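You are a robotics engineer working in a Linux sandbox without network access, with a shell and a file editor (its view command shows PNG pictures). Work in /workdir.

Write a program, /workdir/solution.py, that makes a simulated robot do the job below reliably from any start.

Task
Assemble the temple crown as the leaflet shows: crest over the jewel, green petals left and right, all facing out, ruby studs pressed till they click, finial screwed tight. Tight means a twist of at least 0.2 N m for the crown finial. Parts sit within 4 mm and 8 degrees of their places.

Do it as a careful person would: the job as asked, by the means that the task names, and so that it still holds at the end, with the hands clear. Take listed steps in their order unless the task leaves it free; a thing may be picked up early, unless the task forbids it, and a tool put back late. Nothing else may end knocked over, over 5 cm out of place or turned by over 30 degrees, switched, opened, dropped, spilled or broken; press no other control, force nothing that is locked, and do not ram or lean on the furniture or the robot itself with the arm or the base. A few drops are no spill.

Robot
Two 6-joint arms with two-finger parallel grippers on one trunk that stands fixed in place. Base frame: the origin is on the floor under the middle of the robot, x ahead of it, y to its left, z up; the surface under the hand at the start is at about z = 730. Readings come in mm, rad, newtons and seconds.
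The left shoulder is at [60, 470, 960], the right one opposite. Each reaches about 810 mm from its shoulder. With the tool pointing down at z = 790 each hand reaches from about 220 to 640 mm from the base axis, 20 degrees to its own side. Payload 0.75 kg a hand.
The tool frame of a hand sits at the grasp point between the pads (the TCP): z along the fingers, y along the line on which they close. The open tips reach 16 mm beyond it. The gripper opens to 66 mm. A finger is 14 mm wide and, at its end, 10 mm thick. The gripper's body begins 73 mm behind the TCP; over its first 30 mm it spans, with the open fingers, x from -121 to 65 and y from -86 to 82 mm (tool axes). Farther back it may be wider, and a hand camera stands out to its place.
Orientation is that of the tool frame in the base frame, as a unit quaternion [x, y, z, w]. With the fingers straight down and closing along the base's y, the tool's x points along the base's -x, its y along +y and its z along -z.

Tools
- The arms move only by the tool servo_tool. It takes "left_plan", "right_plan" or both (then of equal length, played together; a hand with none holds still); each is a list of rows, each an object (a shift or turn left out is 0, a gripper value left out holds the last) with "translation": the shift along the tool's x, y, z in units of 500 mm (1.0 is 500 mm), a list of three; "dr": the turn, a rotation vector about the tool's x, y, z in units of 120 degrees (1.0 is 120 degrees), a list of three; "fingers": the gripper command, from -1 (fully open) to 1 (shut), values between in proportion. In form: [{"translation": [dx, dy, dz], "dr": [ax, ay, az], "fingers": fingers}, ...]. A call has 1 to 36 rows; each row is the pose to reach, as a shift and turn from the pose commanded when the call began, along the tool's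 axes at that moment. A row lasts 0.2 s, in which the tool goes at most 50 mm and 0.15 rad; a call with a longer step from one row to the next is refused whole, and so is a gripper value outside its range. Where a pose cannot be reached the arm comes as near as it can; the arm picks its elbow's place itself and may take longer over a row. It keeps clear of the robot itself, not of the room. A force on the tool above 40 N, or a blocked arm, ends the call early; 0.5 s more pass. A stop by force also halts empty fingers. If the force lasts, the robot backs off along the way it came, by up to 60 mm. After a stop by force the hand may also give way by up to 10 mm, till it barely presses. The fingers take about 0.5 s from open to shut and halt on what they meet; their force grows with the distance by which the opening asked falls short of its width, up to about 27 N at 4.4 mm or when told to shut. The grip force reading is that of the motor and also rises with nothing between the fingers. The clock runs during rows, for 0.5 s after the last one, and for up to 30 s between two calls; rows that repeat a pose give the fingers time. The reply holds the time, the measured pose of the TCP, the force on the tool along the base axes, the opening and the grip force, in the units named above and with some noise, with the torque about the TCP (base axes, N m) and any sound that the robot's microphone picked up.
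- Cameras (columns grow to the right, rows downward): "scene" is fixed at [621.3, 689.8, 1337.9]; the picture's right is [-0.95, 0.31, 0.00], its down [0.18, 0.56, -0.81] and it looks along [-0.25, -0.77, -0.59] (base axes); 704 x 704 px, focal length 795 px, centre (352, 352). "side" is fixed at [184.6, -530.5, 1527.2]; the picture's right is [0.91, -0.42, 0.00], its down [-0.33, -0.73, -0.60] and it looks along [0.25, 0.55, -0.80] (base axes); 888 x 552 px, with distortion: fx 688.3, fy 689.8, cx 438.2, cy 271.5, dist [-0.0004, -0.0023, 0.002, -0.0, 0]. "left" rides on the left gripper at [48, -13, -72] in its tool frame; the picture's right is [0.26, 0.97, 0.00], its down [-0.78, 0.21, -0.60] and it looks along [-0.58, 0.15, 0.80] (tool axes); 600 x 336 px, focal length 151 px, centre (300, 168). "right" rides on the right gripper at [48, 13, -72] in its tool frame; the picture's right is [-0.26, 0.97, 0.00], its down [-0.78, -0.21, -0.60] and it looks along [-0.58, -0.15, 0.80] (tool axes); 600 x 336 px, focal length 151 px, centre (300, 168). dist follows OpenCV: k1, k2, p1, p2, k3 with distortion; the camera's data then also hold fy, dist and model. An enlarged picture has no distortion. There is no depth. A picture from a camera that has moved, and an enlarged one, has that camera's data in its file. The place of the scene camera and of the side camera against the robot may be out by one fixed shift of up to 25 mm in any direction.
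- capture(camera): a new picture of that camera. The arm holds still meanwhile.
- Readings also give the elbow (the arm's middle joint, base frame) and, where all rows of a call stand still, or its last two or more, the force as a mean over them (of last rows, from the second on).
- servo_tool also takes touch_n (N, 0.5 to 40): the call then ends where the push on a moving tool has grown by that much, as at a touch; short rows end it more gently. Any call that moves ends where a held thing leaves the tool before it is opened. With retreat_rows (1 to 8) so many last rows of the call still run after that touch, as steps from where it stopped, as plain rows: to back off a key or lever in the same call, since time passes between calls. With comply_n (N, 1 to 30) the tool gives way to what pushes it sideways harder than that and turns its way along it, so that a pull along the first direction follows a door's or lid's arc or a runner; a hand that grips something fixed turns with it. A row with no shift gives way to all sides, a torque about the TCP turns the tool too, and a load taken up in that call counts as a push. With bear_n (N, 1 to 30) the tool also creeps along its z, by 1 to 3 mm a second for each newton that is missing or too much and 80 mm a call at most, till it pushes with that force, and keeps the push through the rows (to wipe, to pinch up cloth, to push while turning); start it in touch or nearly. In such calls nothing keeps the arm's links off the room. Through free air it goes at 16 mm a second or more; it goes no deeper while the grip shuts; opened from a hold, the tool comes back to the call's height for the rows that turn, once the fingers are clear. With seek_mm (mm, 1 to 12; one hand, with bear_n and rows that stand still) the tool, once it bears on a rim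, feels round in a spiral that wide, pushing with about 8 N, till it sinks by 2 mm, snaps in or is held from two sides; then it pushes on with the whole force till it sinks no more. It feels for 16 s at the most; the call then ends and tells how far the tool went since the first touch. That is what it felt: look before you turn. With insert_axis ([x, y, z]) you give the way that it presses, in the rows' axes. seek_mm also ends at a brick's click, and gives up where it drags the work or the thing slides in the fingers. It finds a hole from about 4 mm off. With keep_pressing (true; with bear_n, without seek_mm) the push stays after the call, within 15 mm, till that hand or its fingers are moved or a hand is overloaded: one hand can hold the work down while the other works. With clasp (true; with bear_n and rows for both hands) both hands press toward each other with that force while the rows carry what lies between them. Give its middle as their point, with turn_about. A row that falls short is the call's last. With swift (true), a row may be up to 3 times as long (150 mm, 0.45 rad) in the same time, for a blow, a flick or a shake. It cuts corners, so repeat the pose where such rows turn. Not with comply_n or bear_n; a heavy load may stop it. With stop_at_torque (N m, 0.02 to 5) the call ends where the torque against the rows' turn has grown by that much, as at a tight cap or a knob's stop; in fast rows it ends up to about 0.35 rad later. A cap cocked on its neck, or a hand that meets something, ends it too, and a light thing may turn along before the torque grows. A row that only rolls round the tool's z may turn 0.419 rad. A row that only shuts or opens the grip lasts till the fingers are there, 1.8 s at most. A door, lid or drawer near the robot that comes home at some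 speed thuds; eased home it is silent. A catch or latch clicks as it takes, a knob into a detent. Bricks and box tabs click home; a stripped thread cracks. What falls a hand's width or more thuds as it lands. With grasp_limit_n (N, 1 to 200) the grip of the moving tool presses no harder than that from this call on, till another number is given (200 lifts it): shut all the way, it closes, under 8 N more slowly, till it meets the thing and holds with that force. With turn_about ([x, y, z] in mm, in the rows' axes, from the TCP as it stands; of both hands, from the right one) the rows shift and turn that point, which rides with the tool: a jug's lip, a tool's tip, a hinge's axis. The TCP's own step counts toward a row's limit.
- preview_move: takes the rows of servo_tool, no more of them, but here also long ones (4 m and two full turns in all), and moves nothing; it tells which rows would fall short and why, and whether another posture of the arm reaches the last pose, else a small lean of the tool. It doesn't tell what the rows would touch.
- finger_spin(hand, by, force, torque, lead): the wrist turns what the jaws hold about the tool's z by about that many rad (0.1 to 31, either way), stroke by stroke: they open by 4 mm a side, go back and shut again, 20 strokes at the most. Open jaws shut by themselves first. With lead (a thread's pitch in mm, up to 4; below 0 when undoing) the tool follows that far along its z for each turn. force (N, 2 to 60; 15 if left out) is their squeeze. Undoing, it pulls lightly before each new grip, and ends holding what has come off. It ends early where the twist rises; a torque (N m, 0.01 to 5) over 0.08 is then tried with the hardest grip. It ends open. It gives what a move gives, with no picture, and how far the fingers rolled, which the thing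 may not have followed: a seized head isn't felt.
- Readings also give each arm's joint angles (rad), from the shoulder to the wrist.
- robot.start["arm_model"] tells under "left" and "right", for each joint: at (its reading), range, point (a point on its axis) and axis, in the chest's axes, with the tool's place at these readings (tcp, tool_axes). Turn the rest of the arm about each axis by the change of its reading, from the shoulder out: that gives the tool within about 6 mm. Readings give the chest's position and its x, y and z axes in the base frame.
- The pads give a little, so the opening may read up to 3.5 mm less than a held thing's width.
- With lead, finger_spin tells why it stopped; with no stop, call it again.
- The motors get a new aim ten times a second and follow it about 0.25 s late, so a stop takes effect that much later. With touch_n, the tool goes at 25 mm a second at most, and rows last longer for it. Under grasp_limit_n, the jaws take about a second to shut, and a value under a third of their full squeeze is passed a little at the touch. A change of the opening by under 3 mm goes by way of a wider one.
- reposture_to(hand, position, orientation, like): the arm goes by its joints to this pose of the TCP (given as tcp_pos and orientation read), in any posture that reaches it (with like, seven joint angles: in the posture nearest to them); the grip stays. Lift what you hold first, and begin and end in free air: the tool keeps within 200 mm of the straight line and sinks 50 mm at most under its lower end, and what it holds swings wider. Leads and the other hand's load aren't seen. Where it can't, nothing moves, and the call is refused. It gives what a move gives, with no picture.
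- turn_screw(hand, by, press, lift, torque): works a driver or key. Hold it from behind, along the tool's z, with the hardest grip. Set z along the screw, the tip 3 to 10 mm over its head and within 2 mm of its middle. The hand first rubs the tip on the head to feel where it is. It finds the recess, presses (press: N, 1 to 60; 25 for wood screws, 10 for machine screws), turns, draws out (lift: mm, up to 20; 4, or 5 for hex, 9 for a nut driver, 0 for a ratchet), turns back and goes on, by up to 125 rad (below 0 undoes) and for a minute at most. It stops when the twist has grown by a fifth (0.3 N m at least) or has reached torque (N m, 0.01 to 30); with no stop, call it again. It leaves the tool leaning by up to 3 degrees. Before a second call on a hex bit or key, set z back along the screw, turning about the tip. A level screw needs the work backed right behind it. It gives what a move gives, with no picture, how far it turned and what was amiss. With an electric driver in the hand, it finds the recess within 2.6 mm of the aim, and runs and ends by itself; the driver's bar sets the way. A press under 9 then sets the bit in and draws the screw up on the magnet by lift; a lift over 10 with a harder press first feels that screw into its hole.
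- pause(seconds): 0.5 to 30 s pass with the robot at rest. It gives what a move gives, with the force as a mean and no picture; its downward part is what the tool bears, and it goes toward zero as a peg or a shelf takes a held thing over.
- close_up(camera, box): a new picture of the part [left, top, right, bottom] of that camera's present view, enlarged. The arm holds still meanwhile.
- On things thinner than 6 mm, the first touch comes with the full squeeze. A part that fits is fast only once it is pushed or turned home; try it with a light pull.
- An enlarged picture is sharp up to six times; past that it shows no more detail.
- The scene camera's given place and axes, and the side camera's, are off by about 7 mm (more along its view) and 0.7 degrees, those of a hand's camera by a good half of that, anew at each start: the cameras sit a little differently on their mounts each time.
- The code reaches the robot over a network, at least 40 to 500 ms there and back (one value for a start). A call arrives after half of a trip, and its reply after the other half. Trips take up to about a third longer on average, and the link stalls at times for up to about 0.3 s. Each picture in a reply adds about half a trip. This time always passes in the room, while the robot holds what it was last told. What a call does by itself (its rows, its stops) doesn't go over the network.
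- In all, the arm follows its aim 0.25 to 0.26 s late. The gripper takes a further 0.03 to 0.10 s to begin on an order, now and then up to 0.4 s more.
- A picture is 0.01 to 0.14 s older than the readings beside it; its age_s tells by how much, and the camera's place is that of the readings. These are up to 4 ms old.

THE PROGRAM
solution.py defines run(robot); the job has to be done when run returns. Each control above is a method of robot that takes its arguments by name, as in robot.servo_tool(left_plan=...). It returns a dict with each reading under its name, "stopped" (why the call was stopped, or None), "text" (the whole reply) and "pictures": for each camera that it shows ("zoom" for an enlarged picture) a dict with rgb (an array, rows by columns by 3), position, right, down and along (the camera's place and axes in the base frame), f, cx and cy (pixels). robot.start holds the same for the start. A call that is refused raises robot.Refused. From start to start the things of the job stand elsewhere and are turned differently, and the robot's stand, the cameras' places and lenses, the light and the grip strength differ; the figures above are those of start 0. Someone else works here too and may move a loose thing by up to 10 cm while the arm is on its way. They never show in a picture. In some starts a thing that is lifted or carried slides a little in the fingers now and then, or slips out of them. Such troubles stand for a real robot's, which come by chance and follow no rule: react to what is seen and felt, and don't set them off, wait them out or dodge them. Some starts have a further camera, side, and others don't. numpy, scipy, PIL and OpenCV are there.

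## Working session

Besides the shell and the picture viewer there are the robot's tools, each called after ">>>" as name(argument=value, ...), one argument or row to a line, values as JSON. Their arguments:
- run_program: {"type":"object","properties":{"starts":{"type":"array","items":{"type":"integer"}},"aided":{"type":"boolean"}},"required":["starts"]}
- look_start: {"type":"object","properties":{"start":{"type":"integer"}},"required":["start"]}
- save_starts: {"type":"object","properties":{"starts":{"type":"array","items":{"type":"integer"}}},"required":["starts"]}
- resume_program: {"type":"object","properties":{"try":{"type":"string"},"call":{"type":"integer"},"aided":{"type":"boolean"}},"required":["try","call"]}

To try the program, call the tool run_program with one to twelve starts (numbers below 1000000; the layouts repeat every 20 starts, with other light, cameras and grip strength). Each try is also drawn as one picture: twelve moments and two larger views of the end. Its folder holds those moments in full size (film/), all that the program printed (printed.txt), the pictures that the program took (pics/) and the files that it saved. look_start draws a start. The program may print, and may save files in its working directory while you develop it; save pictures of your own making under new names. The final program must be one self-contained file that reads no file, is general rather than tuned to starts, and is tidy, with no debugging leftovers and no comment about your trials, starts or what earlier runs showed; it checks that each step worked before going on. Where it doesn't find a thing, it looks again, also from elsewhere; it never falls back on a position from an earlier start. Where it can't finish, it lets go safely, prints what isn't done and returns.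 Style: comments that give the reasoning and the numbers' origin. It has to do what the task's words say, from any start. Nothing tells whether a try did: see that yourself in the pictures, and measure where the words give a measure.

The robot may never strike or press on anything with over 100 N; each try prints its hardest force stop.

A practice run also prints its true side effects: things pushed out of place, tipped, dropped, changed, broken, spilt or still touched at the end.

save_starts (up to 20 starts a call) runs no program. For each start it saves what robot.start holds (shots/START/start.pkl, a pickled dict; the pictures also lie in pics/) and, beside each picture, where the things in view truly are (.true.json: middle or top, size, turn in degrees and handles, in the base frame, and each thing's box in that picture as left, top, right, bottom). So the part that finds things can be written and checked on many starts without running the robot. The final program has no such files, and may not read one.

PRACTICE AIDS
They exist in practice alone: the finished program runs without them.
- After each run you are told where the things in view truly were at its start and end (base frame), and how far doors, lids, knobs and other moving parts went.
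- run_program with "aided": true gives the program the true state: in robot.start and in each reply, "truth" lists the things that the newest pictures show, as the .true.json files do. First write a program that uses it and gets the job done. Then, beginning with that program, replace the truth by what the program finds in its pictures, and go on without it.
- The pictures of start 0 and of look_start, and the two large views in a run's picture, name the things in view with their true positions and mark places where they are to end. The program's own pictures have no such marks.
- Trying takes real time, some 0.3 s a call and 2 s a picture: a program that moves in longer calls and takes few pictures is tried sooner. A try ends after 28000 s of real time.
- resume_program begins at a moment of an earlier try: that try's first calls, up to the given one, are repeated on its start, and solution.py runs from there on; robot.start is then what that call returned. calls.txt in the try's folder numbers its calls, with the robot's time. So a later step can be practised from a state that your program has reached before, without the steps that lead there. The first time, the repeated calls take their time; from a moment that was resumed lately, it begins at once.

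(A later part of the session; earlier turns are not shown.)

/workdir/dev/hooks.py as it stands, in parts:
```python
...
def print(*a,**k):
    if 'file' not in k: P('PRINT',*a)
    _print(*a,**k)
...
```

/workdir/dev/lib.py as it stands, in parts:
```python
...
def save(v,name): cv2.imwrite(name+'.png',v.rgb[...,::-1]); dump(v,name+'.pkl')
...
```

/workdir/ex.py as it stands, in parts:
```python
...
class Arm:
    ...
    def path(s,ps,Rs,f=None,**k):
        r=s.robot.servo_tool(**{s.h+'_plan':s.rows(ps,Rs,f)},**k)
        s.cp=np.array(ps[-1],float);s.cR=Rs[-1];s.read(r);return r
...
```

View /workdir/v/end0.png

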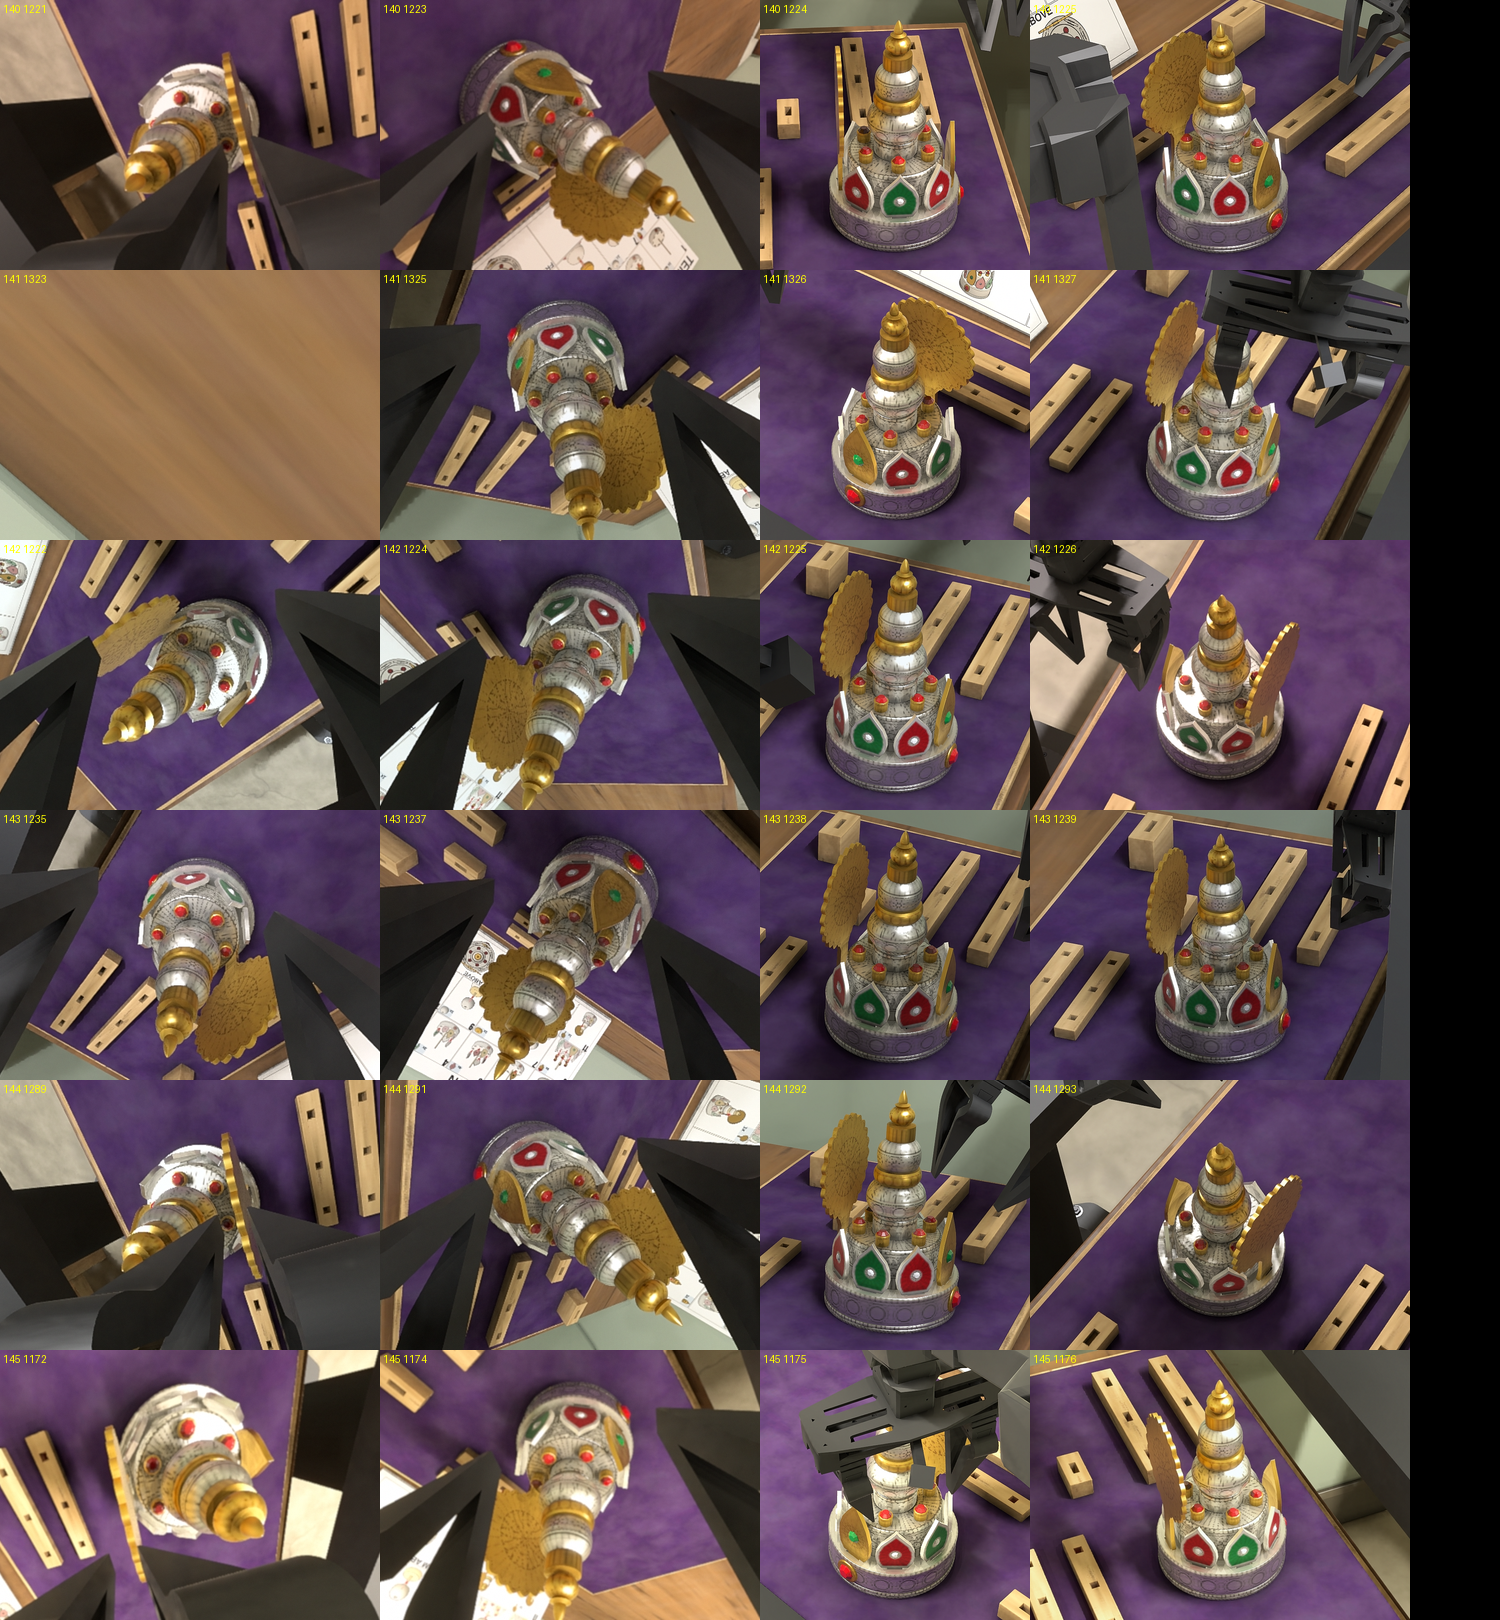

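View /workdir/v/end1.png

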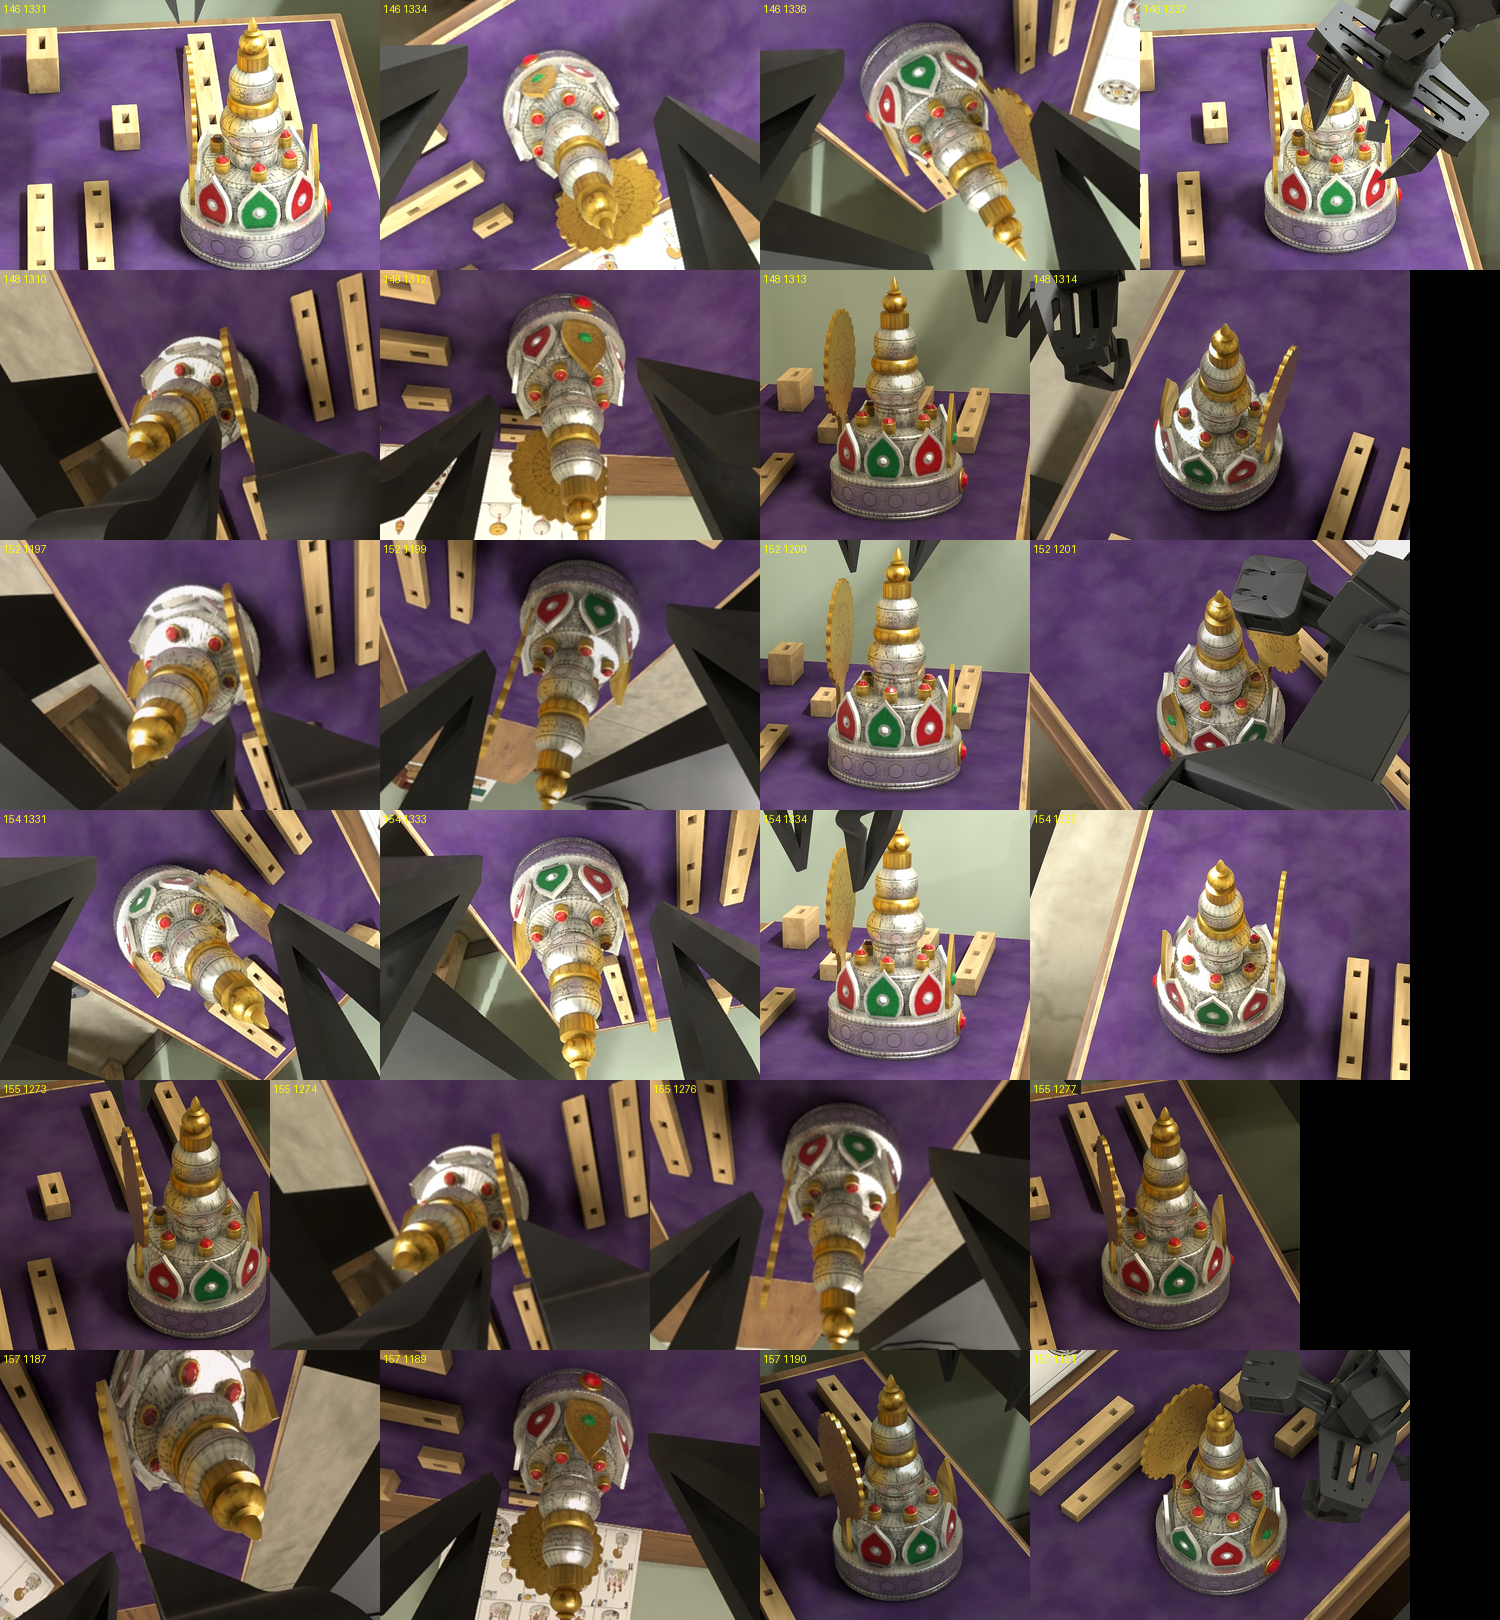

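```bash
cd /workdir && cat src/j_finder.py; cat runs/030_start155/printed.txt; awk '{print $4}' runs/030_start155/calls.txt | sort | uniq -c
```

```text
# ---------------------------------------------------------------------------------------------
# Measuring things whose places are roughly known
# ---------------------------------------------------------------------------------------------

# Of an outline in the right place 0.7 to 0.95 lies on edges, and of one in a wrong place under 0.45.
# The crown's many edges hide one another: it gives from 0.47 where it is, and up to 0.33 elsewhere.
SURE_FIT, GOOD_FIT, FAIR_FIT, SOME_FIT, CROWN_FIT = 0.66, 0.6, 0.56, 0.48, 0.38
# The fingers centre and square what they hold; it can slide, and swing about their closing line.
IN_HAND = belief([2, 0.6, 2], [1.5, 4, 1.5])
ON_THE_MAT = belief([3, 3, 0.1], [0.05, 0.05, 3])
ON_THE_SPINDLE = belief([0.6, 0.6, 0.2], [0.1, 0.1, 4])


def grid(x, y, step):
    """Points on the level 0, in rows along y."""
    return np.stack(np.meshgrid(np.arange(*x, step), np.arange(*y, step), [0.0], indexing="ij"), -1)[:, :, 0]


def around(T, mm, degrees, step):
    """Poses on a level with T, shifted and turned about the upright by up to so much."""
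    turns = pose(T[:3, 3], rz(np.arange(-degrees, degrees + 0.1, step) * DEG) @ T[:3, :3])
    return shifted(turns, grid((-mm, mm + 0.1), (-mm, mm + 0.1), step).reshape(-1, 1, 3)).reshape(-1, 4, 4)


def at_rest(T):
    """Information for a part that rests at about this pose: on level ground its height and tilt are known."""
    level = abs(T[2, 2]) > np.cos(2 * DEG)
    return belief([4, 4, 0.3], [0.3, 0.3, 8]) if level else belief([4, 4, 2], 6)


def joint_outline(things):
    """The outline of things that move as one, in the frame of the first."""
    seats = [inv(things[0].T) @ thing.T for thing in things]
    known = {}

    def outline(eye):
        key = (eye / (0.03 * norm(eye))).round().tobytes()  # it hardly changes within two degrees
        if key not in known:
            parts = []
            for thing, seat in zip(things, seats):
                E = placed(seat, thing.shape.outline(apply(inv(seat), eye)))
                for other, other_seat in zip(things, seats):
                    if other is not thing:
                        E = E[~other.shape.hides(other_seat, eye, E[:, :3])]
                parts.append(E)
            known[key] = np.vstack(parts)
        return known[key]

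    return outline


def turn_to_holes(T, views):
    """The turn that brings the holes of a wide tier at the pose T onto the dark spots of its shoulder;
    0 unless three of them show clearly."""
    radii = STUD_CIRCLE + np.arange(-2, 2.1, 0.5)
    ring = apply(T, radii[:, None, None] * heading(np.arange(360) * DEG) + WIDE_SHOULDER * Z)
    middle, darkness = ring.mean(0) + Z, []
    for view in views:
        light = np.log(sample(view.rgb, view.project(ring)).mean((0, 2)) + 8)
        light[~view.shows(middle) | WIDE_TIER.shape.hides(T, view.eye, middle)] = np.nan
        # A hole spans 13 degrees, and is darker by 0.15 at least than the shoulder on either side.
        before, within, after = (np.mean([np.roll(light, k) for k in span], 0)
                                 for span in (range(-14, -6), range(-4, 5), range(7, 15)))
        darkness.append((np.minimum(before, after) - within).reshape(6, 60))
    count = np.isfinite(darkness).sum((0, 1))
    score = np.nansum(darkness, (0, 1)) / (count + 1)
    best = score.argmax()
    return (best - 30) * DEG if score[best] > 0.15 and count[best] >= 3 else 0.0


class Finder(Room):
    """Keeps the poses of the things true to the pictures."""

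    def with_riders(self, carrier):
        return [carrier] + [thing for thing in self.things if not thing.lost and thing.rides_on(carrier)]

    def crown(self):
        return self.with_riders(self.base)

    def seek(self, things, views, poses, step, prior, tries=2):
        """The best of these poses for things that move as one; of two that look alike, the nearer."""
        way = np.linalg.norm(gap(things[0].T, poses) * [1, 1, 1, 20, 20, 20], axis=1)
        edges = Edges(views, things[0].middle, step, things)
        return edges.locate(joint_outline(things), poses, prior, tries, 0.03 * way / max(way.max(), 1))

    def update(self, thing, T, views):
        """Notes a measured pose.  A bare wide tier's outline fits at nearly any yaw, so its holes settle that."""
        turn = turn_to_holes(T, views) if thing.kind is WIDE_TIER and len(self.with_riders(thing)) == 1 else 0
        thing.move(T @ pose(R=rz(turn)) if abs(turn) > 4 * DEG else T)

    def measure_crown(self, views):
        """Follows the base, which slides on the mat, and the wide tier, which turns on the spindle."""
        fit = self.seek(self.crown(), views, around(self.base.T, 10, 10, 2.0), 2.0, lambda T: ON_THE_MAT, 1)
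        if fit.sought < 60:
            return
        if fit.share < CROWN_FIT:
            self.base.lost = True
            raise Trouble("the base isn't where it was")
        self.base.move(fit.T)
        for tier in [thing for thing in self.crown() if thing.kind is WIDE_TIER]:
            fit = self.seek(self.with_riders(tier), views, around(tier.T, 0, 8, 2.0), 1.2, lambda T: ON_THE_SPINDLE, 1)
            if fit.sought > 60 and fit.share > CROWN_FIT:
                self.update(tier, fit.T, views)

    def measure_in_hand(self, arm, thing, views, suspect=False):
        """Finds how the thing sits in the fingers; False if the views leave that in doubt.

        It may have slid down at any time.  That it has swung about the closing line is only considered
        where there is reason to: from the hand's camera, which sees a leaf's edge, any swing fits."""
        pads = arm.tool @ pose(TIP - 4 * Z)
        edges = Edges(views, thing.middle, 2.0, [thing])

        def best(T, slides, tries):
            return edges.locate(thing.shape.outline, shifted(T, np.outer(slides, -Z)),
                                lambda T: belief_for(T, IN_HAND, pads), tries)

        def merit(fit):
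            return fit.hits * fit.share

        fit, others = best(thing.T, [0], 1), [best(thing.T, np.arange(-4, 13, 1.5), 2)]
        if suspect or fit.share < SURE_FIT:
            swings = pads @ pose(R=ry(np.arange(-48, 49, 8) * DEG)) @ inv(pads) @ thing.T
            others += [best(T, range(-2, 7, 2), 1) for T in swings]
        if max(map(merit, others)) > 1.25 * merit(fit):  # among many poses, one fits a little better by chance
            fit = max(others, key=merit)
        if fit.sought > 20 and fit.share > SOME_FIT:
            self.update(thing, fit.T, views)
        return fit.sought > 20 and fit.share > FAIR_FIT

    def seen_in_place(self, thing, views, enough=SOME_FIT):
        """Whether the views show a plugged-in thing in its place; None if that place is out of sight."""
        if thing.kind is STUD:
            # Its gold hardly stands out on a wooden rack.  The log of red over green is up to 0.5 on
            # wood and metal, and from 0.63 on a ruby, but for the facets that glint.
            P = apply(thing.T, RUBY)
            reds = np.concatenate([view.tints(P[None])[0, view.shows(P, [thing]), 0] for view in views])
            if len(reds) > 3 and np.percentile(reds, 70) > 0.57:
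                return True
        # The halo is so tall that the 2 degrees of play in its slot come to 4 mm at its top.
        poses = thing.T @ pose(R=ry(np.array([0, -2, 2] if thing.kind is HALO else [0]) * DEG))
        fit = max((verdict(views, thing.shape.outline, T, [thing]) for T in poses), key=lambda fit: fit.share)
        self.noted_verdict(thing, fit, views)  # DEV
        return fit.share > enough if fit.sought > 20 else None

    def is_there(self, thing, views):
        if thing.rides_on(self.base):
            self.measure_crown(views)
        return self.seen_in_place(thing, views)

    def confirm(self, arm, thing):
        """Looks whether the thing is there, before taking it.  One that is plugged in is where its place
        is, so only the others are measured: a leaf that shows its edge gives a worse pose than its rack."""
        view = self.look_close(arm, thing.middle, 1.5 * thing.shape.radius + (40 if thing.rides_on(self.base) else 15))
        self.note([view], thing)  # DEV
        if thing.rides_on(self.base):
            self.measure_crown([view])
        if thing.place.depth:
            there = self.seen_in_place(thing, [view], 0.36)
        else:
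            if isinstance(thing.place.on, Arm):
                poses = np.vstack([around(shifted(thing.T, z * Z), 6, 0, 2.0) for z in range(-10, 5, 2)])
                fit = self.seek([thing], [view], poses, 2.0, lambda T: belief(3, 4))
            else:
                poses = around(thing.T, 10, 0 if len(thing.kind.turns) == 36 and abs(thing.T[2, 2]) > 0.5 else 10, 2.0)
                fit = self.seek([thing], [view], poses, 2.0, lambda T: belief([3, 3, 0.5], [1, 1, 3]))
            there = fit.share > SOME_FIT if fit.sought > 20 else None
            if there:
                self.update(thing, fit.T, [view])
        if not there and there is not None:  # where the fingers hide it, they will tell
            thing.lost = not isinstance(thing.place.on, Arm)
            raise Trouble(f"the {thing.kind.name} isn't where it should be")
Trouble with the finial: the finial isn't where it should be.
Trouble with the finial: the finial isn't where it should be.
Trouble with the finial: the finial isn't where it should be.
The crown is assembled: its studs have clicked, and its finial has borne 0.26 N m.
      1 capture
    292 close_up
    922 servo_tool
```

```bash
cd /workdir && ls runs/030_start155/pics/*.png | wc -l; ls runs/030_start155/pics/*.png | xargs -n1 basename | sort -n | awk -F_ '$1>780 && $1<1060' | tr '\n' ' '; cat runs/030_start155/pics/1277_zoom.json | head -c 900; echo; sed -n '780,800p' runs/030_start155/calls.txt
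```

```text
297
792_zoom.png 793_zoom.png 796_zoom.png 797_zoom.png 801_zoom.png 810_zoom.png 813_zoom.png 814_zoom.png 815_zoom.png 832_zoom.png 833_zoom.png 834_zoom.png 836_zoom.png 837_zoom.png 842_zoom.png 851_zoom.png 854_zoom.png 855_zoom.png 856_zoom.png 874_zoom.png 875_zoom.png 876_zoom.png 878_zoom.png 879_zoom.png 883_zoom.png 887_zoom.png 889_zoom.png 891_zoom.png 892_zoom.png 895_zoom.png 897_zoom.png 898_zoom.png 899_zoom.png 902_zoom.png 903_zoom.png 907_zoom.png 910_zoom.png 912_zoom.png 915_zoom.png 916_zoom.png 919_zoom.png 921_zoom.png 922_zoom.png 923_zoom.png 926_zoom.png 927_zoom.png 930_zoom.png 932_zoom.png 934_zoom.png 935_zoom.png 937_zoom.png 939_zoom.png 940_zoom.png 944_zoom.png 945_zoom.png 949_zoom.png 963_zoom.png 967_zoom.png 968_zoom.png 981_zoom.png 982_zoom.png 986_zoom.png 997_zoom.png 1001_zoom.png 1002_zoom.png 1005_zoom.png 1006_zoom.png 1008_zoom.png 1010_zoom.png 1011_zoom.png 1029_zoom.png 1030_zoom.png 1044_zoom.png 1045_zoom.png {"position": [584.8, 643.2, 1405.5], "right": [-0.9601, 0.2796, 0.0], "down": [0.1887, 0.6482, -0.7377], "along": [-0.2062, -0.7083, -0.6751], "f": 2516.2, "cx": 376.7, "cy": 428.1, "age_s": 0.048}
780 1286.1 s close_up
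781 1286.5 s close_up
782 1297.9 s servo_tool
783 1298.2 s close_up
784 1298.7 s close_up
785 1300.5 s servo_tool
786 1301.9 s servo_tool
787 1302.9 s servo_tool
788 1303.2 s close_up
789 1304.8 s servo_tool
790 1305.8 s servo_tool
791 1306.8 s servo_tool
792 1307.8 s servo_tool
793 1309.2 s servo_tool
794 1310.6 s servo_tool
795 1312.4 s servo_tool
796 1316.3 s servo_tool
797 1316.6 s close_up
798 1318.0 s servo_tool
799 1319.1 s servo_tool
800 1319.3 s close_up
```

```bash
cd /workdir && cat > t79.py <<'EOF'
import sys,glob,os
from PIL import Image,ImageDraw
d,a,b=sys.argv[1],int(sys.argv[2]),int(sys.argv[3]); w,h=250,170
num=lambda f:int(os.path.basename(f).split('_')[0])
fs=[f for f in sorted(glob.glob(f'runs/{d}/pics/*.png'),key=num) if a<=num(f)<=b]
W=Image.new('RGB',(6*w,h*((len(fs)+5)//6)))
for i,f in enumerate(fs):
    im=Image.open(f).convert('RGB'); im.thumbnail((w,h),Image.LANCZOS); ImageDraw.Draw(im).text((3,3),str(num(f)),fill=(255,255,0)); W.paste(im,(i%6*w,i//6*h))
W.save('v/a.png'); print(len(fs))
EOF
python t79.py 030_start155 878 968
```

```text
37
```

View /workdir/v/a.png

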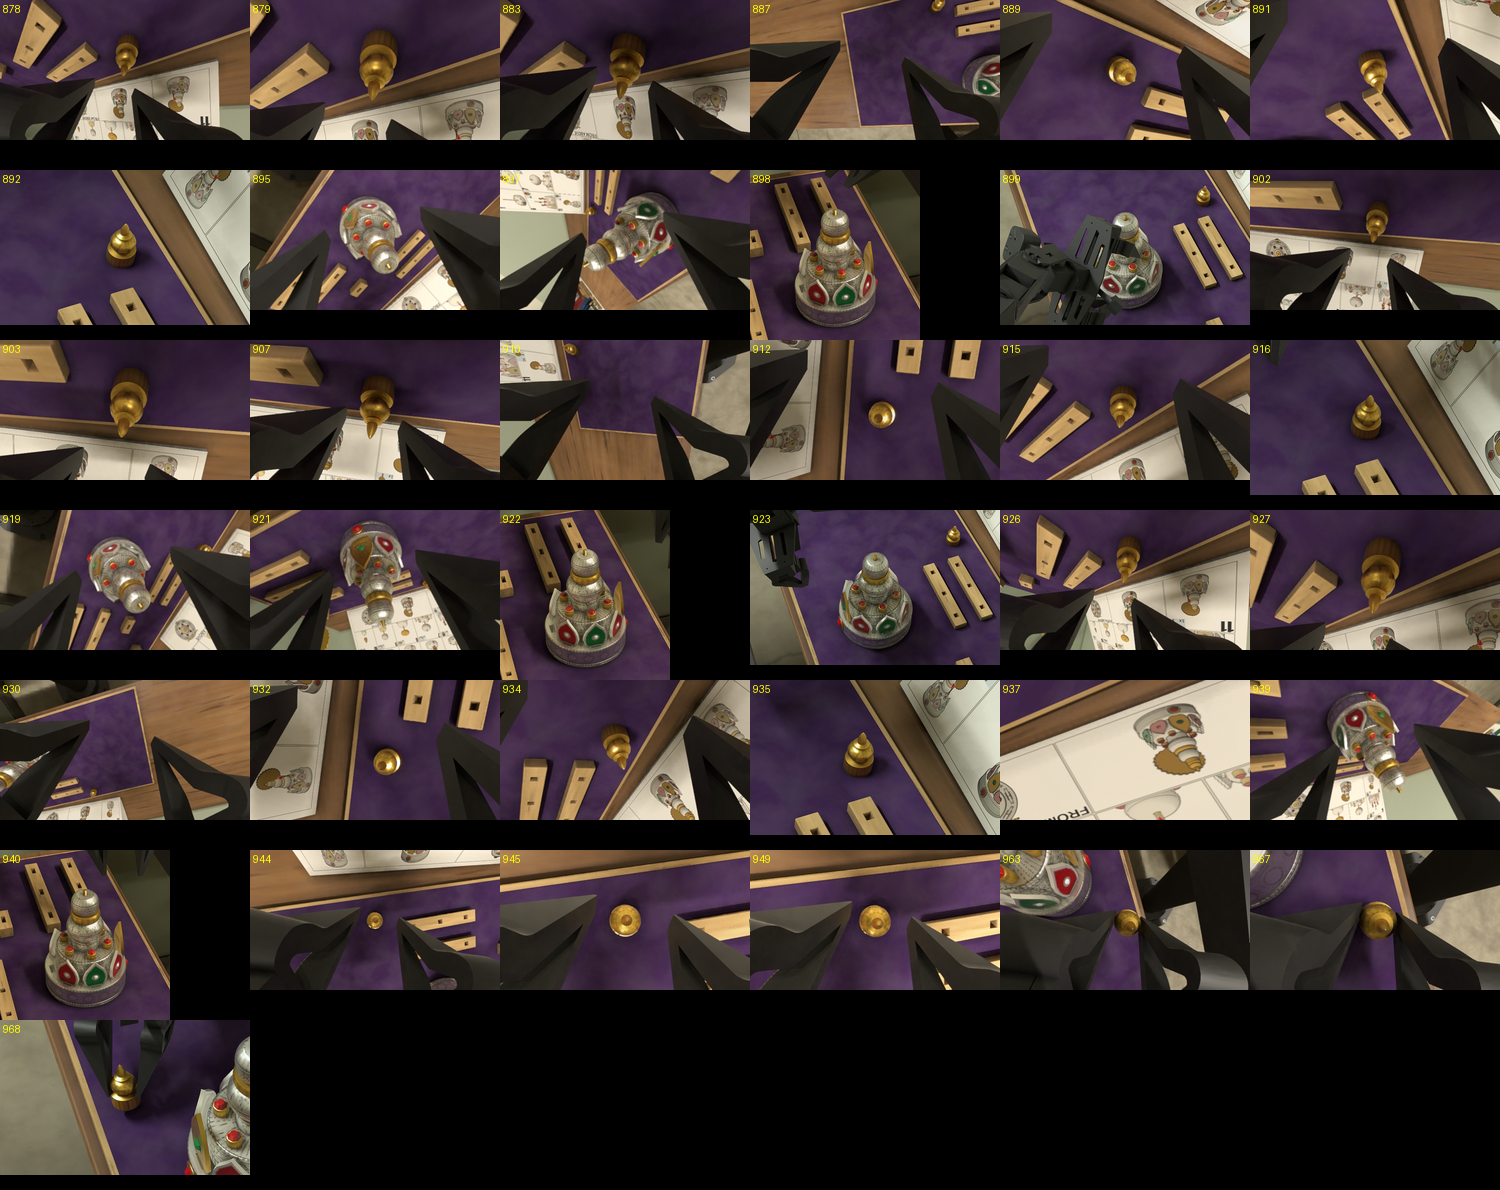

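```bash
cd /workdir && cat src/b_vision.py; cat src/d_tray.py | sed -n 30,120p
```

```text
# ---------------------------------------------------------------------------------------------
# Pictures and the fitting of outlines to them
# ---------------------------------------------------------------------------------------------

class View:
    """A picture with the pose T of its camera (x right, y down, z along the view)."""

    def __init__(self, picture, T=None):
        self.rgb = np.asarray(picture["rgb"])
        self.solids = []  # (owner, shape, pose) of all that may stand in the way of sight
        u, _, vt = np.linalg.svd(np.array([picture[k] for k in ("right", "down", "along")]).T)
        self.told = pose(picture["position"], u @ vt)
        self.T = self.told if T is None else T
        self.f = picture["f"]
        self.c = np.array([picture["cx"], picture["cy"]]) - 0.5  # pixel centres are whole numbers
        self.size = np.array(self.rgb.shape[1::-1])

    @property
    def eye(self):
        return self.T[:3, 3]

    def at(self, T):
        other = copy.copy(self)
        other.T = T
        return other

    def local(self, P):
        return (np.asarray(P, float) - self.eye) @ self.T[:3, :3]

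    def project(self, P):
        d = self.local(P)
        return d[..., :2] / np.maximum(d[..., 2:], 1e-3) * self.f + self.c

    def ray(self, u):
        u = (np.asarray(u, float) - self.c) / self.f
        return np.concatenate([u, np.ones_like(u[..., :1])], -1) @ self.T[:3, :3].T

    def sees(self, P, margin=3):
        u = self.project(P)
        return (self.local(P)[..., 2] > 10) & np.all((u > margin) & (u < self.size - 1 - margin), -1)

    def shows(self, P, but=(), margin=3):
        """Which points are in the picture and not behind anything, the owners `but` left aside."""
        shown = self.sees(P, margin)
        for owner, shape, T in self.solids:
            if owner not in but and shown.any():
                shown[shown] = ~shape.hides(T, self.eye, P[shown])
        return shown

    def tints(self, P):
        """The log colours at a grid of points."""
        return np.stack(log_colours(sample(self.rgb, self.project(P))), -1)


def sample(image, u):
    u = u.astype(np.float32)
    return cv2.remap(image, u[..., 0], u[..., 1], cv2.INTER_LINEAR, borderMode=cv2.BORDER_REPLICATE)


def log_colours(rgb):
    """log(red / green) and log(blue / green), which shade leaves alone; +8 calms the dark noise."""
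    r, g, b = np.moveaxis(np.log(np.asarray(rgb, np.float32) + 8), -1, 0)
    return r - g, b - g


def ramp(v, low, high):
    return np.clip((v - low) / (high - low), 0, 1)


def purple(rgb):
    """1 on the mat (log colours about 0.4 and 0.7), 0 on wood, gold and white."""
    r, b = log_colours(rgb)
    return ramp(np.minimum(b, 2 * r + 0.1), 0.15, 0.4)


# An outline is an array with a row for each point: place (3), direction of the edge (3), outward
# direction (3), and the kind of edge.
ON_MAT, ANY = 0, 1


def rows(P, along, out, kind):
    P = np.asarray(P, float)
    return np.c_[P, np.broadcast_to(along, P.shape), np.broadcast_to(out, P.shape), np.full(len(P), kind)]


def line(a, b, n, out, kind):
    a, b = np.asarray(a, float), np.asarray(b, float)
    return rows(a + (b - a) * (np.arange(n)[:, None] + 0.5) / n, unit(b - a), out, kind)


def circle(centre, radius, n, kind):
    a = np.arange(n) * 2 * np.pi / n
    out = np.c_[np.cos(a), np.sin(a), 0 * a]
    return rows(centre + radius * out, np.cross(Z, out), out, kind)


def placed(T, E):
    R = T[:3, :3].T
    return np.c_[apply(T, E[:, :3]), E[:, 3:6] @ R, E[:, 6:9] @ R, E[:, 9]]


def edge_normals(view, E):
    u = view.project(E[:, :3])
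    t = unit(view.project(E[:, :3] + 0.05 * E[:, 3:6]) - u)
    n = np.c_[t[:, 1], -t[:, 0]]
    outward = ((view.project(E[:, :3] + 0.05 * E[:, 6:9]) - u) * n).sum(1)
    return u, n * np.where(outward < 0, -1, 1)[:, None]


def find_edges(view, E, reach):
    """Searches across each outline point for its edge: pixel, normal, and whether one was found."""
    u, n = edge_normals(view, E)
    s = np.arange(-reach - 3, reach + 3.01, 0.5)
    image = view.rgb.astype(np.float32)
    across = u[:, None] + s[:, None] * n[:, None]
    along = np.c_[-n[:, 1], n[:, 0]][:, None]
    profile = sum(sample(image, across + k * along) for k in (-1, 0, 1)) / 3
    fall = np.zeros_like(profile)
    fall[:, 1:-1] = profile[:, :-2] - profile[:, 2:]
    mat = purple(profile)
    meets_mat = np.zeros_like(mat)
    meets_mat[:, 4:-4] = mat[:, 8:] * (1 - mat[:, :-8]) * (profile[:, :-8, 0] > profile[:, 8:, 0])
    on_mat = E[:, 9:] == ON_MAT
    strength = np.where(on_mat, fall[..., 1], np.sqrt((fall ** 2).mean(-1)))
    peak = np.zeros_like(strength)
    middle = strength[:, 6:-6]
    peak[:, 6:-6] = np.maximum(middle, 0) * (middle >= strength[:, 5:-7]) * (middle > strength[:, 7:-5])
    peak *= ~on_mat | (meets_mat > 0.4)
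    i = (np.sqrt(peak) * np.exp(-0.5 * (s / reach) ** 2)).argmax(1).clip(1, len(s) - 2)
    k = np.arange(len(u))
    a, b, c = (strength[k, i + j] for j in (-1, 0, 1))
    offset = s[i] + 0.5 * np.clip(0.5 * (a - c) / np.minimum(a - 2 * b + c, -1e-6), -0.5, 0.5)
    return u + n * offset[:, None], n, peak[k, i] > 6  # the grain gives steps of up to 6 levels


class Fit:
    """Pose T of a thing, its information (outer axes), and how many outline points agree."""

    def __init__(self, T, information, hits, sought):
        self.T, self.information, self.hits, self.sought = T, information, hits, sought
        self.share = hits / max(sought, 1)


def fit_outline(views, outline, T, reaches, prior, owners=()):
    """Moves the pose T until outline(eye in the thing's frame) lies on the pictures' edges.

    reaches: how far each round searches, in pixels.  prior: information that holds T where it is.
    owners: the things that the outline belongs to."""
    start, information, hits, sought = T, prior, 0, 0
    for reach in reaches:
        found, sought = [], 0
        for view in views:
            model = outline(apply(inv(T), view.eye))
            E = placed(T, model)
            seen = view.shows(E[:, :3], owners)
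            if seen.any():
                u, n, ok = find_edges(view, E[seen], reach)
                found.append((view, model[seen][ok, :3], u[ok], n[ok]))
                sought += seen.sum()
        if sum(len(f[1]) for f in found) < 6:
            return Fit(T, prior, 0, sought)
        for scale in (reach / 2, reach / 3, reach / 4, reach / 4):
            J, r = [], []
            for view, points, u, n in found:
                P = apply(T, points)
                d = view.local(P)
                slope = np.c_[n, -(n * d[:, :2]).sum(1) / d[:, 2]] * view.f / d[:, 2:] @ view.T[:3, :3].T
                J.append(np.c_[slope, np.cross(P - T[:3, 3], slope)])
                r.append(((u - view.project(P)) * n).sum(1))
            J, r = np.vstack(J), np.concatenate(r)
            weight = 1 / (1 + (r / max(scale, 0.4)) ** 2) / max(scale, 1) ** 2
            information = J.T @ (J * weight[:, None]) + prior
            step = np.linalg.solve(information, J.T @ (r * weight) - prior @ gap(start, T))
            T = pose(T[:3, 3] + step[:3], rot(step[3:]) @ T[:3, :3])
        hits = int((np.abs(r) < max(1.0, reach / 3)).sum())
    return Fit(T, information, hits, sought)


class Edges:
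    """The edges in some views of the region about a point, for trying many poses that lie `step` mm apart."""

    def __init__(self, views, at, step, owners=()):
        self.views, self.step, self.owners, self.fields = views, step, owners, []
        for view in views:
            distance = norm(at - view.eye)
            scale = min(1.0, 2 * distance / (step * view.f))  # a step comes to two pixels
            image = cv2.resize(view.rgb, None, fx=scale, fy=scale, interpolation=cv2.INTER_AREA).astype(np.float32)
            gx, gy = (cv2.Sobel(image, -1, i, 1 - i) / 8 for i in (1, 0))
            # Doubling an edge's angle makes it the same whichever side is the lighter one.
            field = np.dstack([(gx * gx - gy * gy).mean(-1), 2 * (gx * gy).mean(-1)])
            field /= (gx * gx + gy * gy).mean(-1, keepdims=True) + 9
            pixels = (np.dstack(np.mgrid[:len(image), :image.shape[1]][::-1]) + 0.5) / scale - 0.5
            shown = view.shows(view.eye + distance * unit(view.ray(pixels)).reshape(-1, 3), owners, 1 / scale)
            field = np.dstack([cv2.GaussianBlur(field, (0, 0), 0.8), np.ones(image.shape[:2])])
            self.fields.append((scale, (field * shown.reshape(*image.shape[:2], 1)).astype(np.float32)))

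    def scores(self, outline, poses):
        """How well the outline runs along edges at each pose: 0 by chance, about 0.5 where it is."""
        total = np.zeros((len(poses), 2))
        for view, (scale, field) in zip(self.views, self.fields):
            eyes = inv(poses)[:, :3] @ np.r_[view.eye, 1]
            # Poses that are seen from nearly the same side share one outline.
            groups = np.unique((unit(eyes) / 0.15).round(), axis=0, return_inverse=True)[1].ravel()
            for these in (np.flatnonzero(groups == group) for group in range(groups.max() + 1)):
                E = outline(eyes[these].mean(0))
                E = E[::len(E) // 90 + 1]
                R, p = np.swapaxes(poses[these, :3, :3], 1, 2), poses[these, None, :3, 3]
                u = view.project(E[:, :3] @ R + p)
                x, y = np.moveaxis(unit(view.project((E[:, :3] + 0.05 * E[:, 3:6]) @ R + p) - u), -1, 0)
                c, s, shown = np.moveaxis(sample(field, (u + 0.5) * scale - 0.5), -1, 0)
                total[these] += np.c_[((y * y - x * x) * c - 2 * x * y * s).sum(1), shown.sum(1)]
        return total[:, 0] / (total[:, 1] + 20)  # a few points that agree prove little

    def locate(self, outline, poses, prior, tries=2, handicap=0.0):
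        """The best fit from the most promising of these poses; prior(T) gives the information for each."""
        scores, fits = self.scores(outline, poses) - handicap, []
        for _ in range(tries):
            T = poses[scores.argmax()]
            fit = fit_outline(self.views, outline, T, (10, 7, 5, 3, 2), prior(T), self.owners)
            fits.append(verdict(self.views, outline, fit.T, self.owners))
            scores[np.linalg.norm(gap(T, poses) * [1, 1, 1, 20, 20, 20], axis=1) < 1.5 * self.step] = -np.inf
        return max(fits, key=lambda fit: fit.hits / (fit.sought + 20))


def verdict(views, outline, T, owners=()):
    """How well the views bear out the pose T.  The cameras disagree by a mm or two, which is several
    pixels, so each view may shift the outline that far."""
    fits = [fit_outline([view], outline, T, (9, 5, 3, 2), belief(1.5, 1), owners) for view in views]
    return Fit(T, None, sum(fit.hits for fit in fits), sum(fit.sought for fit in fits))


def belief(mm, degrees):
    """Information for a pose that is known to so many mm and degrees (one value or three each)."""
    return np.diag(1 / np.r_[np.ones(3) * mm, np.ones(3) * np.asarray(degrees) * DEG] ** 2)


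def belief_for(T, information, frame):
    """Information for the pose T, from one that is given in the axes and about the origin of a frame."""
    back = frame[:3, :3].T
    lever = np.cross(np.eye(3), frame[:3, 3] - T[:3, 3]).T
    M = np.block([[back, back @ lever], [np.zeros((3, 3)), back]])
    return M.T @ information @ M
            faces += [(n1, n2)] * count
    return np.vstack(E), np.array(faces)


def flat_edges():
    """The mat's border, and the mouths of the eight slots (17 x 7 mm)."""
    x0, x1, y0, y1 = MAT
    corners = np.array([[x0, y0, -0.8], [x1, y0, -0.8], [x1, y1, -0.8], [x0, y1, -0.8]])
    border = [line(a, b, int(norm(b - a) / 14), np.cross(Z, unit(b - a)), ON_MAT)
              for a, b in zip(corners, np.roll(corners, -1, 0))]
    mouth = np.vstack([line([3.5 * s, -7, 0], [3.5 * s, 7, 0], 6, s * X, ANY) for s in (-1, 1)]
                      + [line([-2, 8.5 * s, 0], [2, 8.5 * s, 0], 3, s * Y, ANY) for s in (-1, 1)])
    return np.vstack(border), np.vstack([placed(slot(a), mouth) for a in range(0, 360, 45)])


def slot(degrees):
    """Pose of a leaf that sits in this slot of the base; a leaf shows its face along its own -x."""
    return pose(SLOT_RADIUS * heading(degrees * DEG) + BASE_TOP * Z, rz(degrees * DEG + np.pi))


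RACK_EDGES, RACK_FACES = rack_edges()
MAT_BORDER, SLOT_MOUTHS = flat_edges()
BASE_RIM = circle((BASE_TOP - 0.35) * Z, BASE_RADIUS, 90, ON_MAT)


def tray_outline(eye, bare_base=False):
    """What of the tray stands out against the mat; the slots count only while they are empty."""
    facing = np.einsum("nij,nj->ni", RACK_FACES, eye - RACK_EDGES[:, :3]) > 0
    E = [RACK_EDGES[facing[:, 0] != facing[:, 1]], MAT_BORDER]
    if bare_base:
        E += [BASE_RIM[((eye - BASE_RIM[:, :3]) * BASE_RIM[:, 6:9]).sum(1) < -10], SLOT_MOUTHS]
    return np.vstack(E)


def contrast(view, mat, E, cameras):
    """For each camera pose, how many outline points have the mat outside and none inside."""
    u, n = edge_normals(view, E)
    depth = view.local(E[:, :3])[:, 2:]
    score = 0
    for side in (1, -1):
        P = view.eye + view.ray(u + 2.5 * side * n) * depth
        d = (P - cameras[:, None, :3, 3]) @ cameras[:, :3, :3]
        score = score + side * sample(mat, d[..., :2] / np.maximum(d[..., 2:], 1) * view.f + view.c).sum(1)
    return score


def fit_tray(view, reaches, bare_base=False, prior=belief(30, 10)):
    """The view with its camera where the tray shows it to be, and the fit."""
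    fit = fit_outline([view], lambda eye: tray_outline(eye, bare_base), np.eye(4), reaches, prior, [TRAY])
    return view.at(inv(fit.T) @ view.T), fit


def search_tray(view, cameras, bare_base):
    """Like fit_tray, starting from the most promising of many camera poses."""
    E = tray_outline(view.eye)
    E = E[view.shows(E[:, :3], [TRAY], -30)][::2]
    if not len(E):
        return fit_tray(view, [2])
    mat = cv2.GaussianBlur(purple(view.rgb), (0, 0), 1.5)
    score = np.concatenate([contrast(view, mat, E, cameras[i:i + 2000]) for i in range(0, len(cameras), 2000)])
    tries = []
    for _ in range(4):
        best = cameras[score.argmax()]
        tries.append(fit_tray(view.at(best), [7, 6, 5, 4, 3, 2], bare_base))
        aim = np.linalg.norm(cameras[:, :3, 3] + 300 * cameras[:, :3, 2] - best[:3, 3] - 300 * best[:3, 2], axis=1)
        score[aim < 15] = -np.inf
    return max(tries, key=lambda t: t[1].hits)


def find_tray(robot):
    """The tray's pose in the base frame, from the first camera that shows it anywhere in the arms' reach."""
    shifts = box(range(-150, 151, 5), range(-200, 201, 5), [0])
    for name in [name for name in ("scene", "side", "left", "right") * 2 if name in robot.start["pictures"]]:
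        view, tries = View(robot.capture(camera=name)["pictures"][name]), []
        for yaw in np.arange(-20, 21, 5) * DEG:
            start = view.at(inv(pose([370, -20, MAT_HEIGHT], rz(yaw))) @ view.told)
            tries.append(search_tray(start, shifted(start.T, shifts), True))
        found, fit = max(tries, key=lambda t: t[1].hits)
        if fit.share > 0.25:
            seen = view.told @ inv(found.T)
            return pose([seen[0, 3], seen[1, 3], MAT_HEIGHT], rz(rotvec(seen[:3, :3])[2]))
    raise Trouble("the tray isn't in sight")
```

```bash
cd /workdir && python t79.py 030_start154 880 975; grep -h -B3 "isn't where it should be" runs/02[4-9]_start*/log.txt | grep -E "fit (finial|small|round|beaded|wide)[a-z ]* 1 v" | cut -c1-120 | head -40
```

```text
31
[435 701]   fit wide tier 1 v 39 0.08 [-6.7  7.5  0.1] [  0.4   1.4 -11.8]
[759 1138]   fit small tier 1 v 145 0.88 [0.7 0.5 1.2] [-1.1 -0.8 -1.2]
[763 1142]   fit small tier 1 v 10 0.07 [ 1.8  7.5 -0.2] [-0.2  0.2 -0. ]
[782 1285]   fit small tier 1 v 0 0.0 [-2. -4.  0.] [0. 0. 0.]
[873 1529]   fit finial 1 v 0 0.0 [-10.   0.   0.] [0. 0. 0.]
[654 1135]   fit round tier 1 v 197 0.88 [0.7 0.5 0.6] [-0.3  0.4 -0.4]
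[658 1140]   fit round tier 1 v 29 0.14 [ 9.1 -9.8  0.1] [-0.4 -0.6 -0.2]
[126 308]   fit wide tier 1 v 109 0.24 [ 3.3 -0.9  0.5] [-0.9  0.6 -4.1]
[181 416]   fit round tier 1 v 195 0.89 [-0.2 -0.1 -0.2] [-0.4  0.5  0. ]
[185 421]   fit round tier 1 v 17 0.08 [ 3.2 -1.5  0. ] [ 0.1 -0.2  0.1]
```

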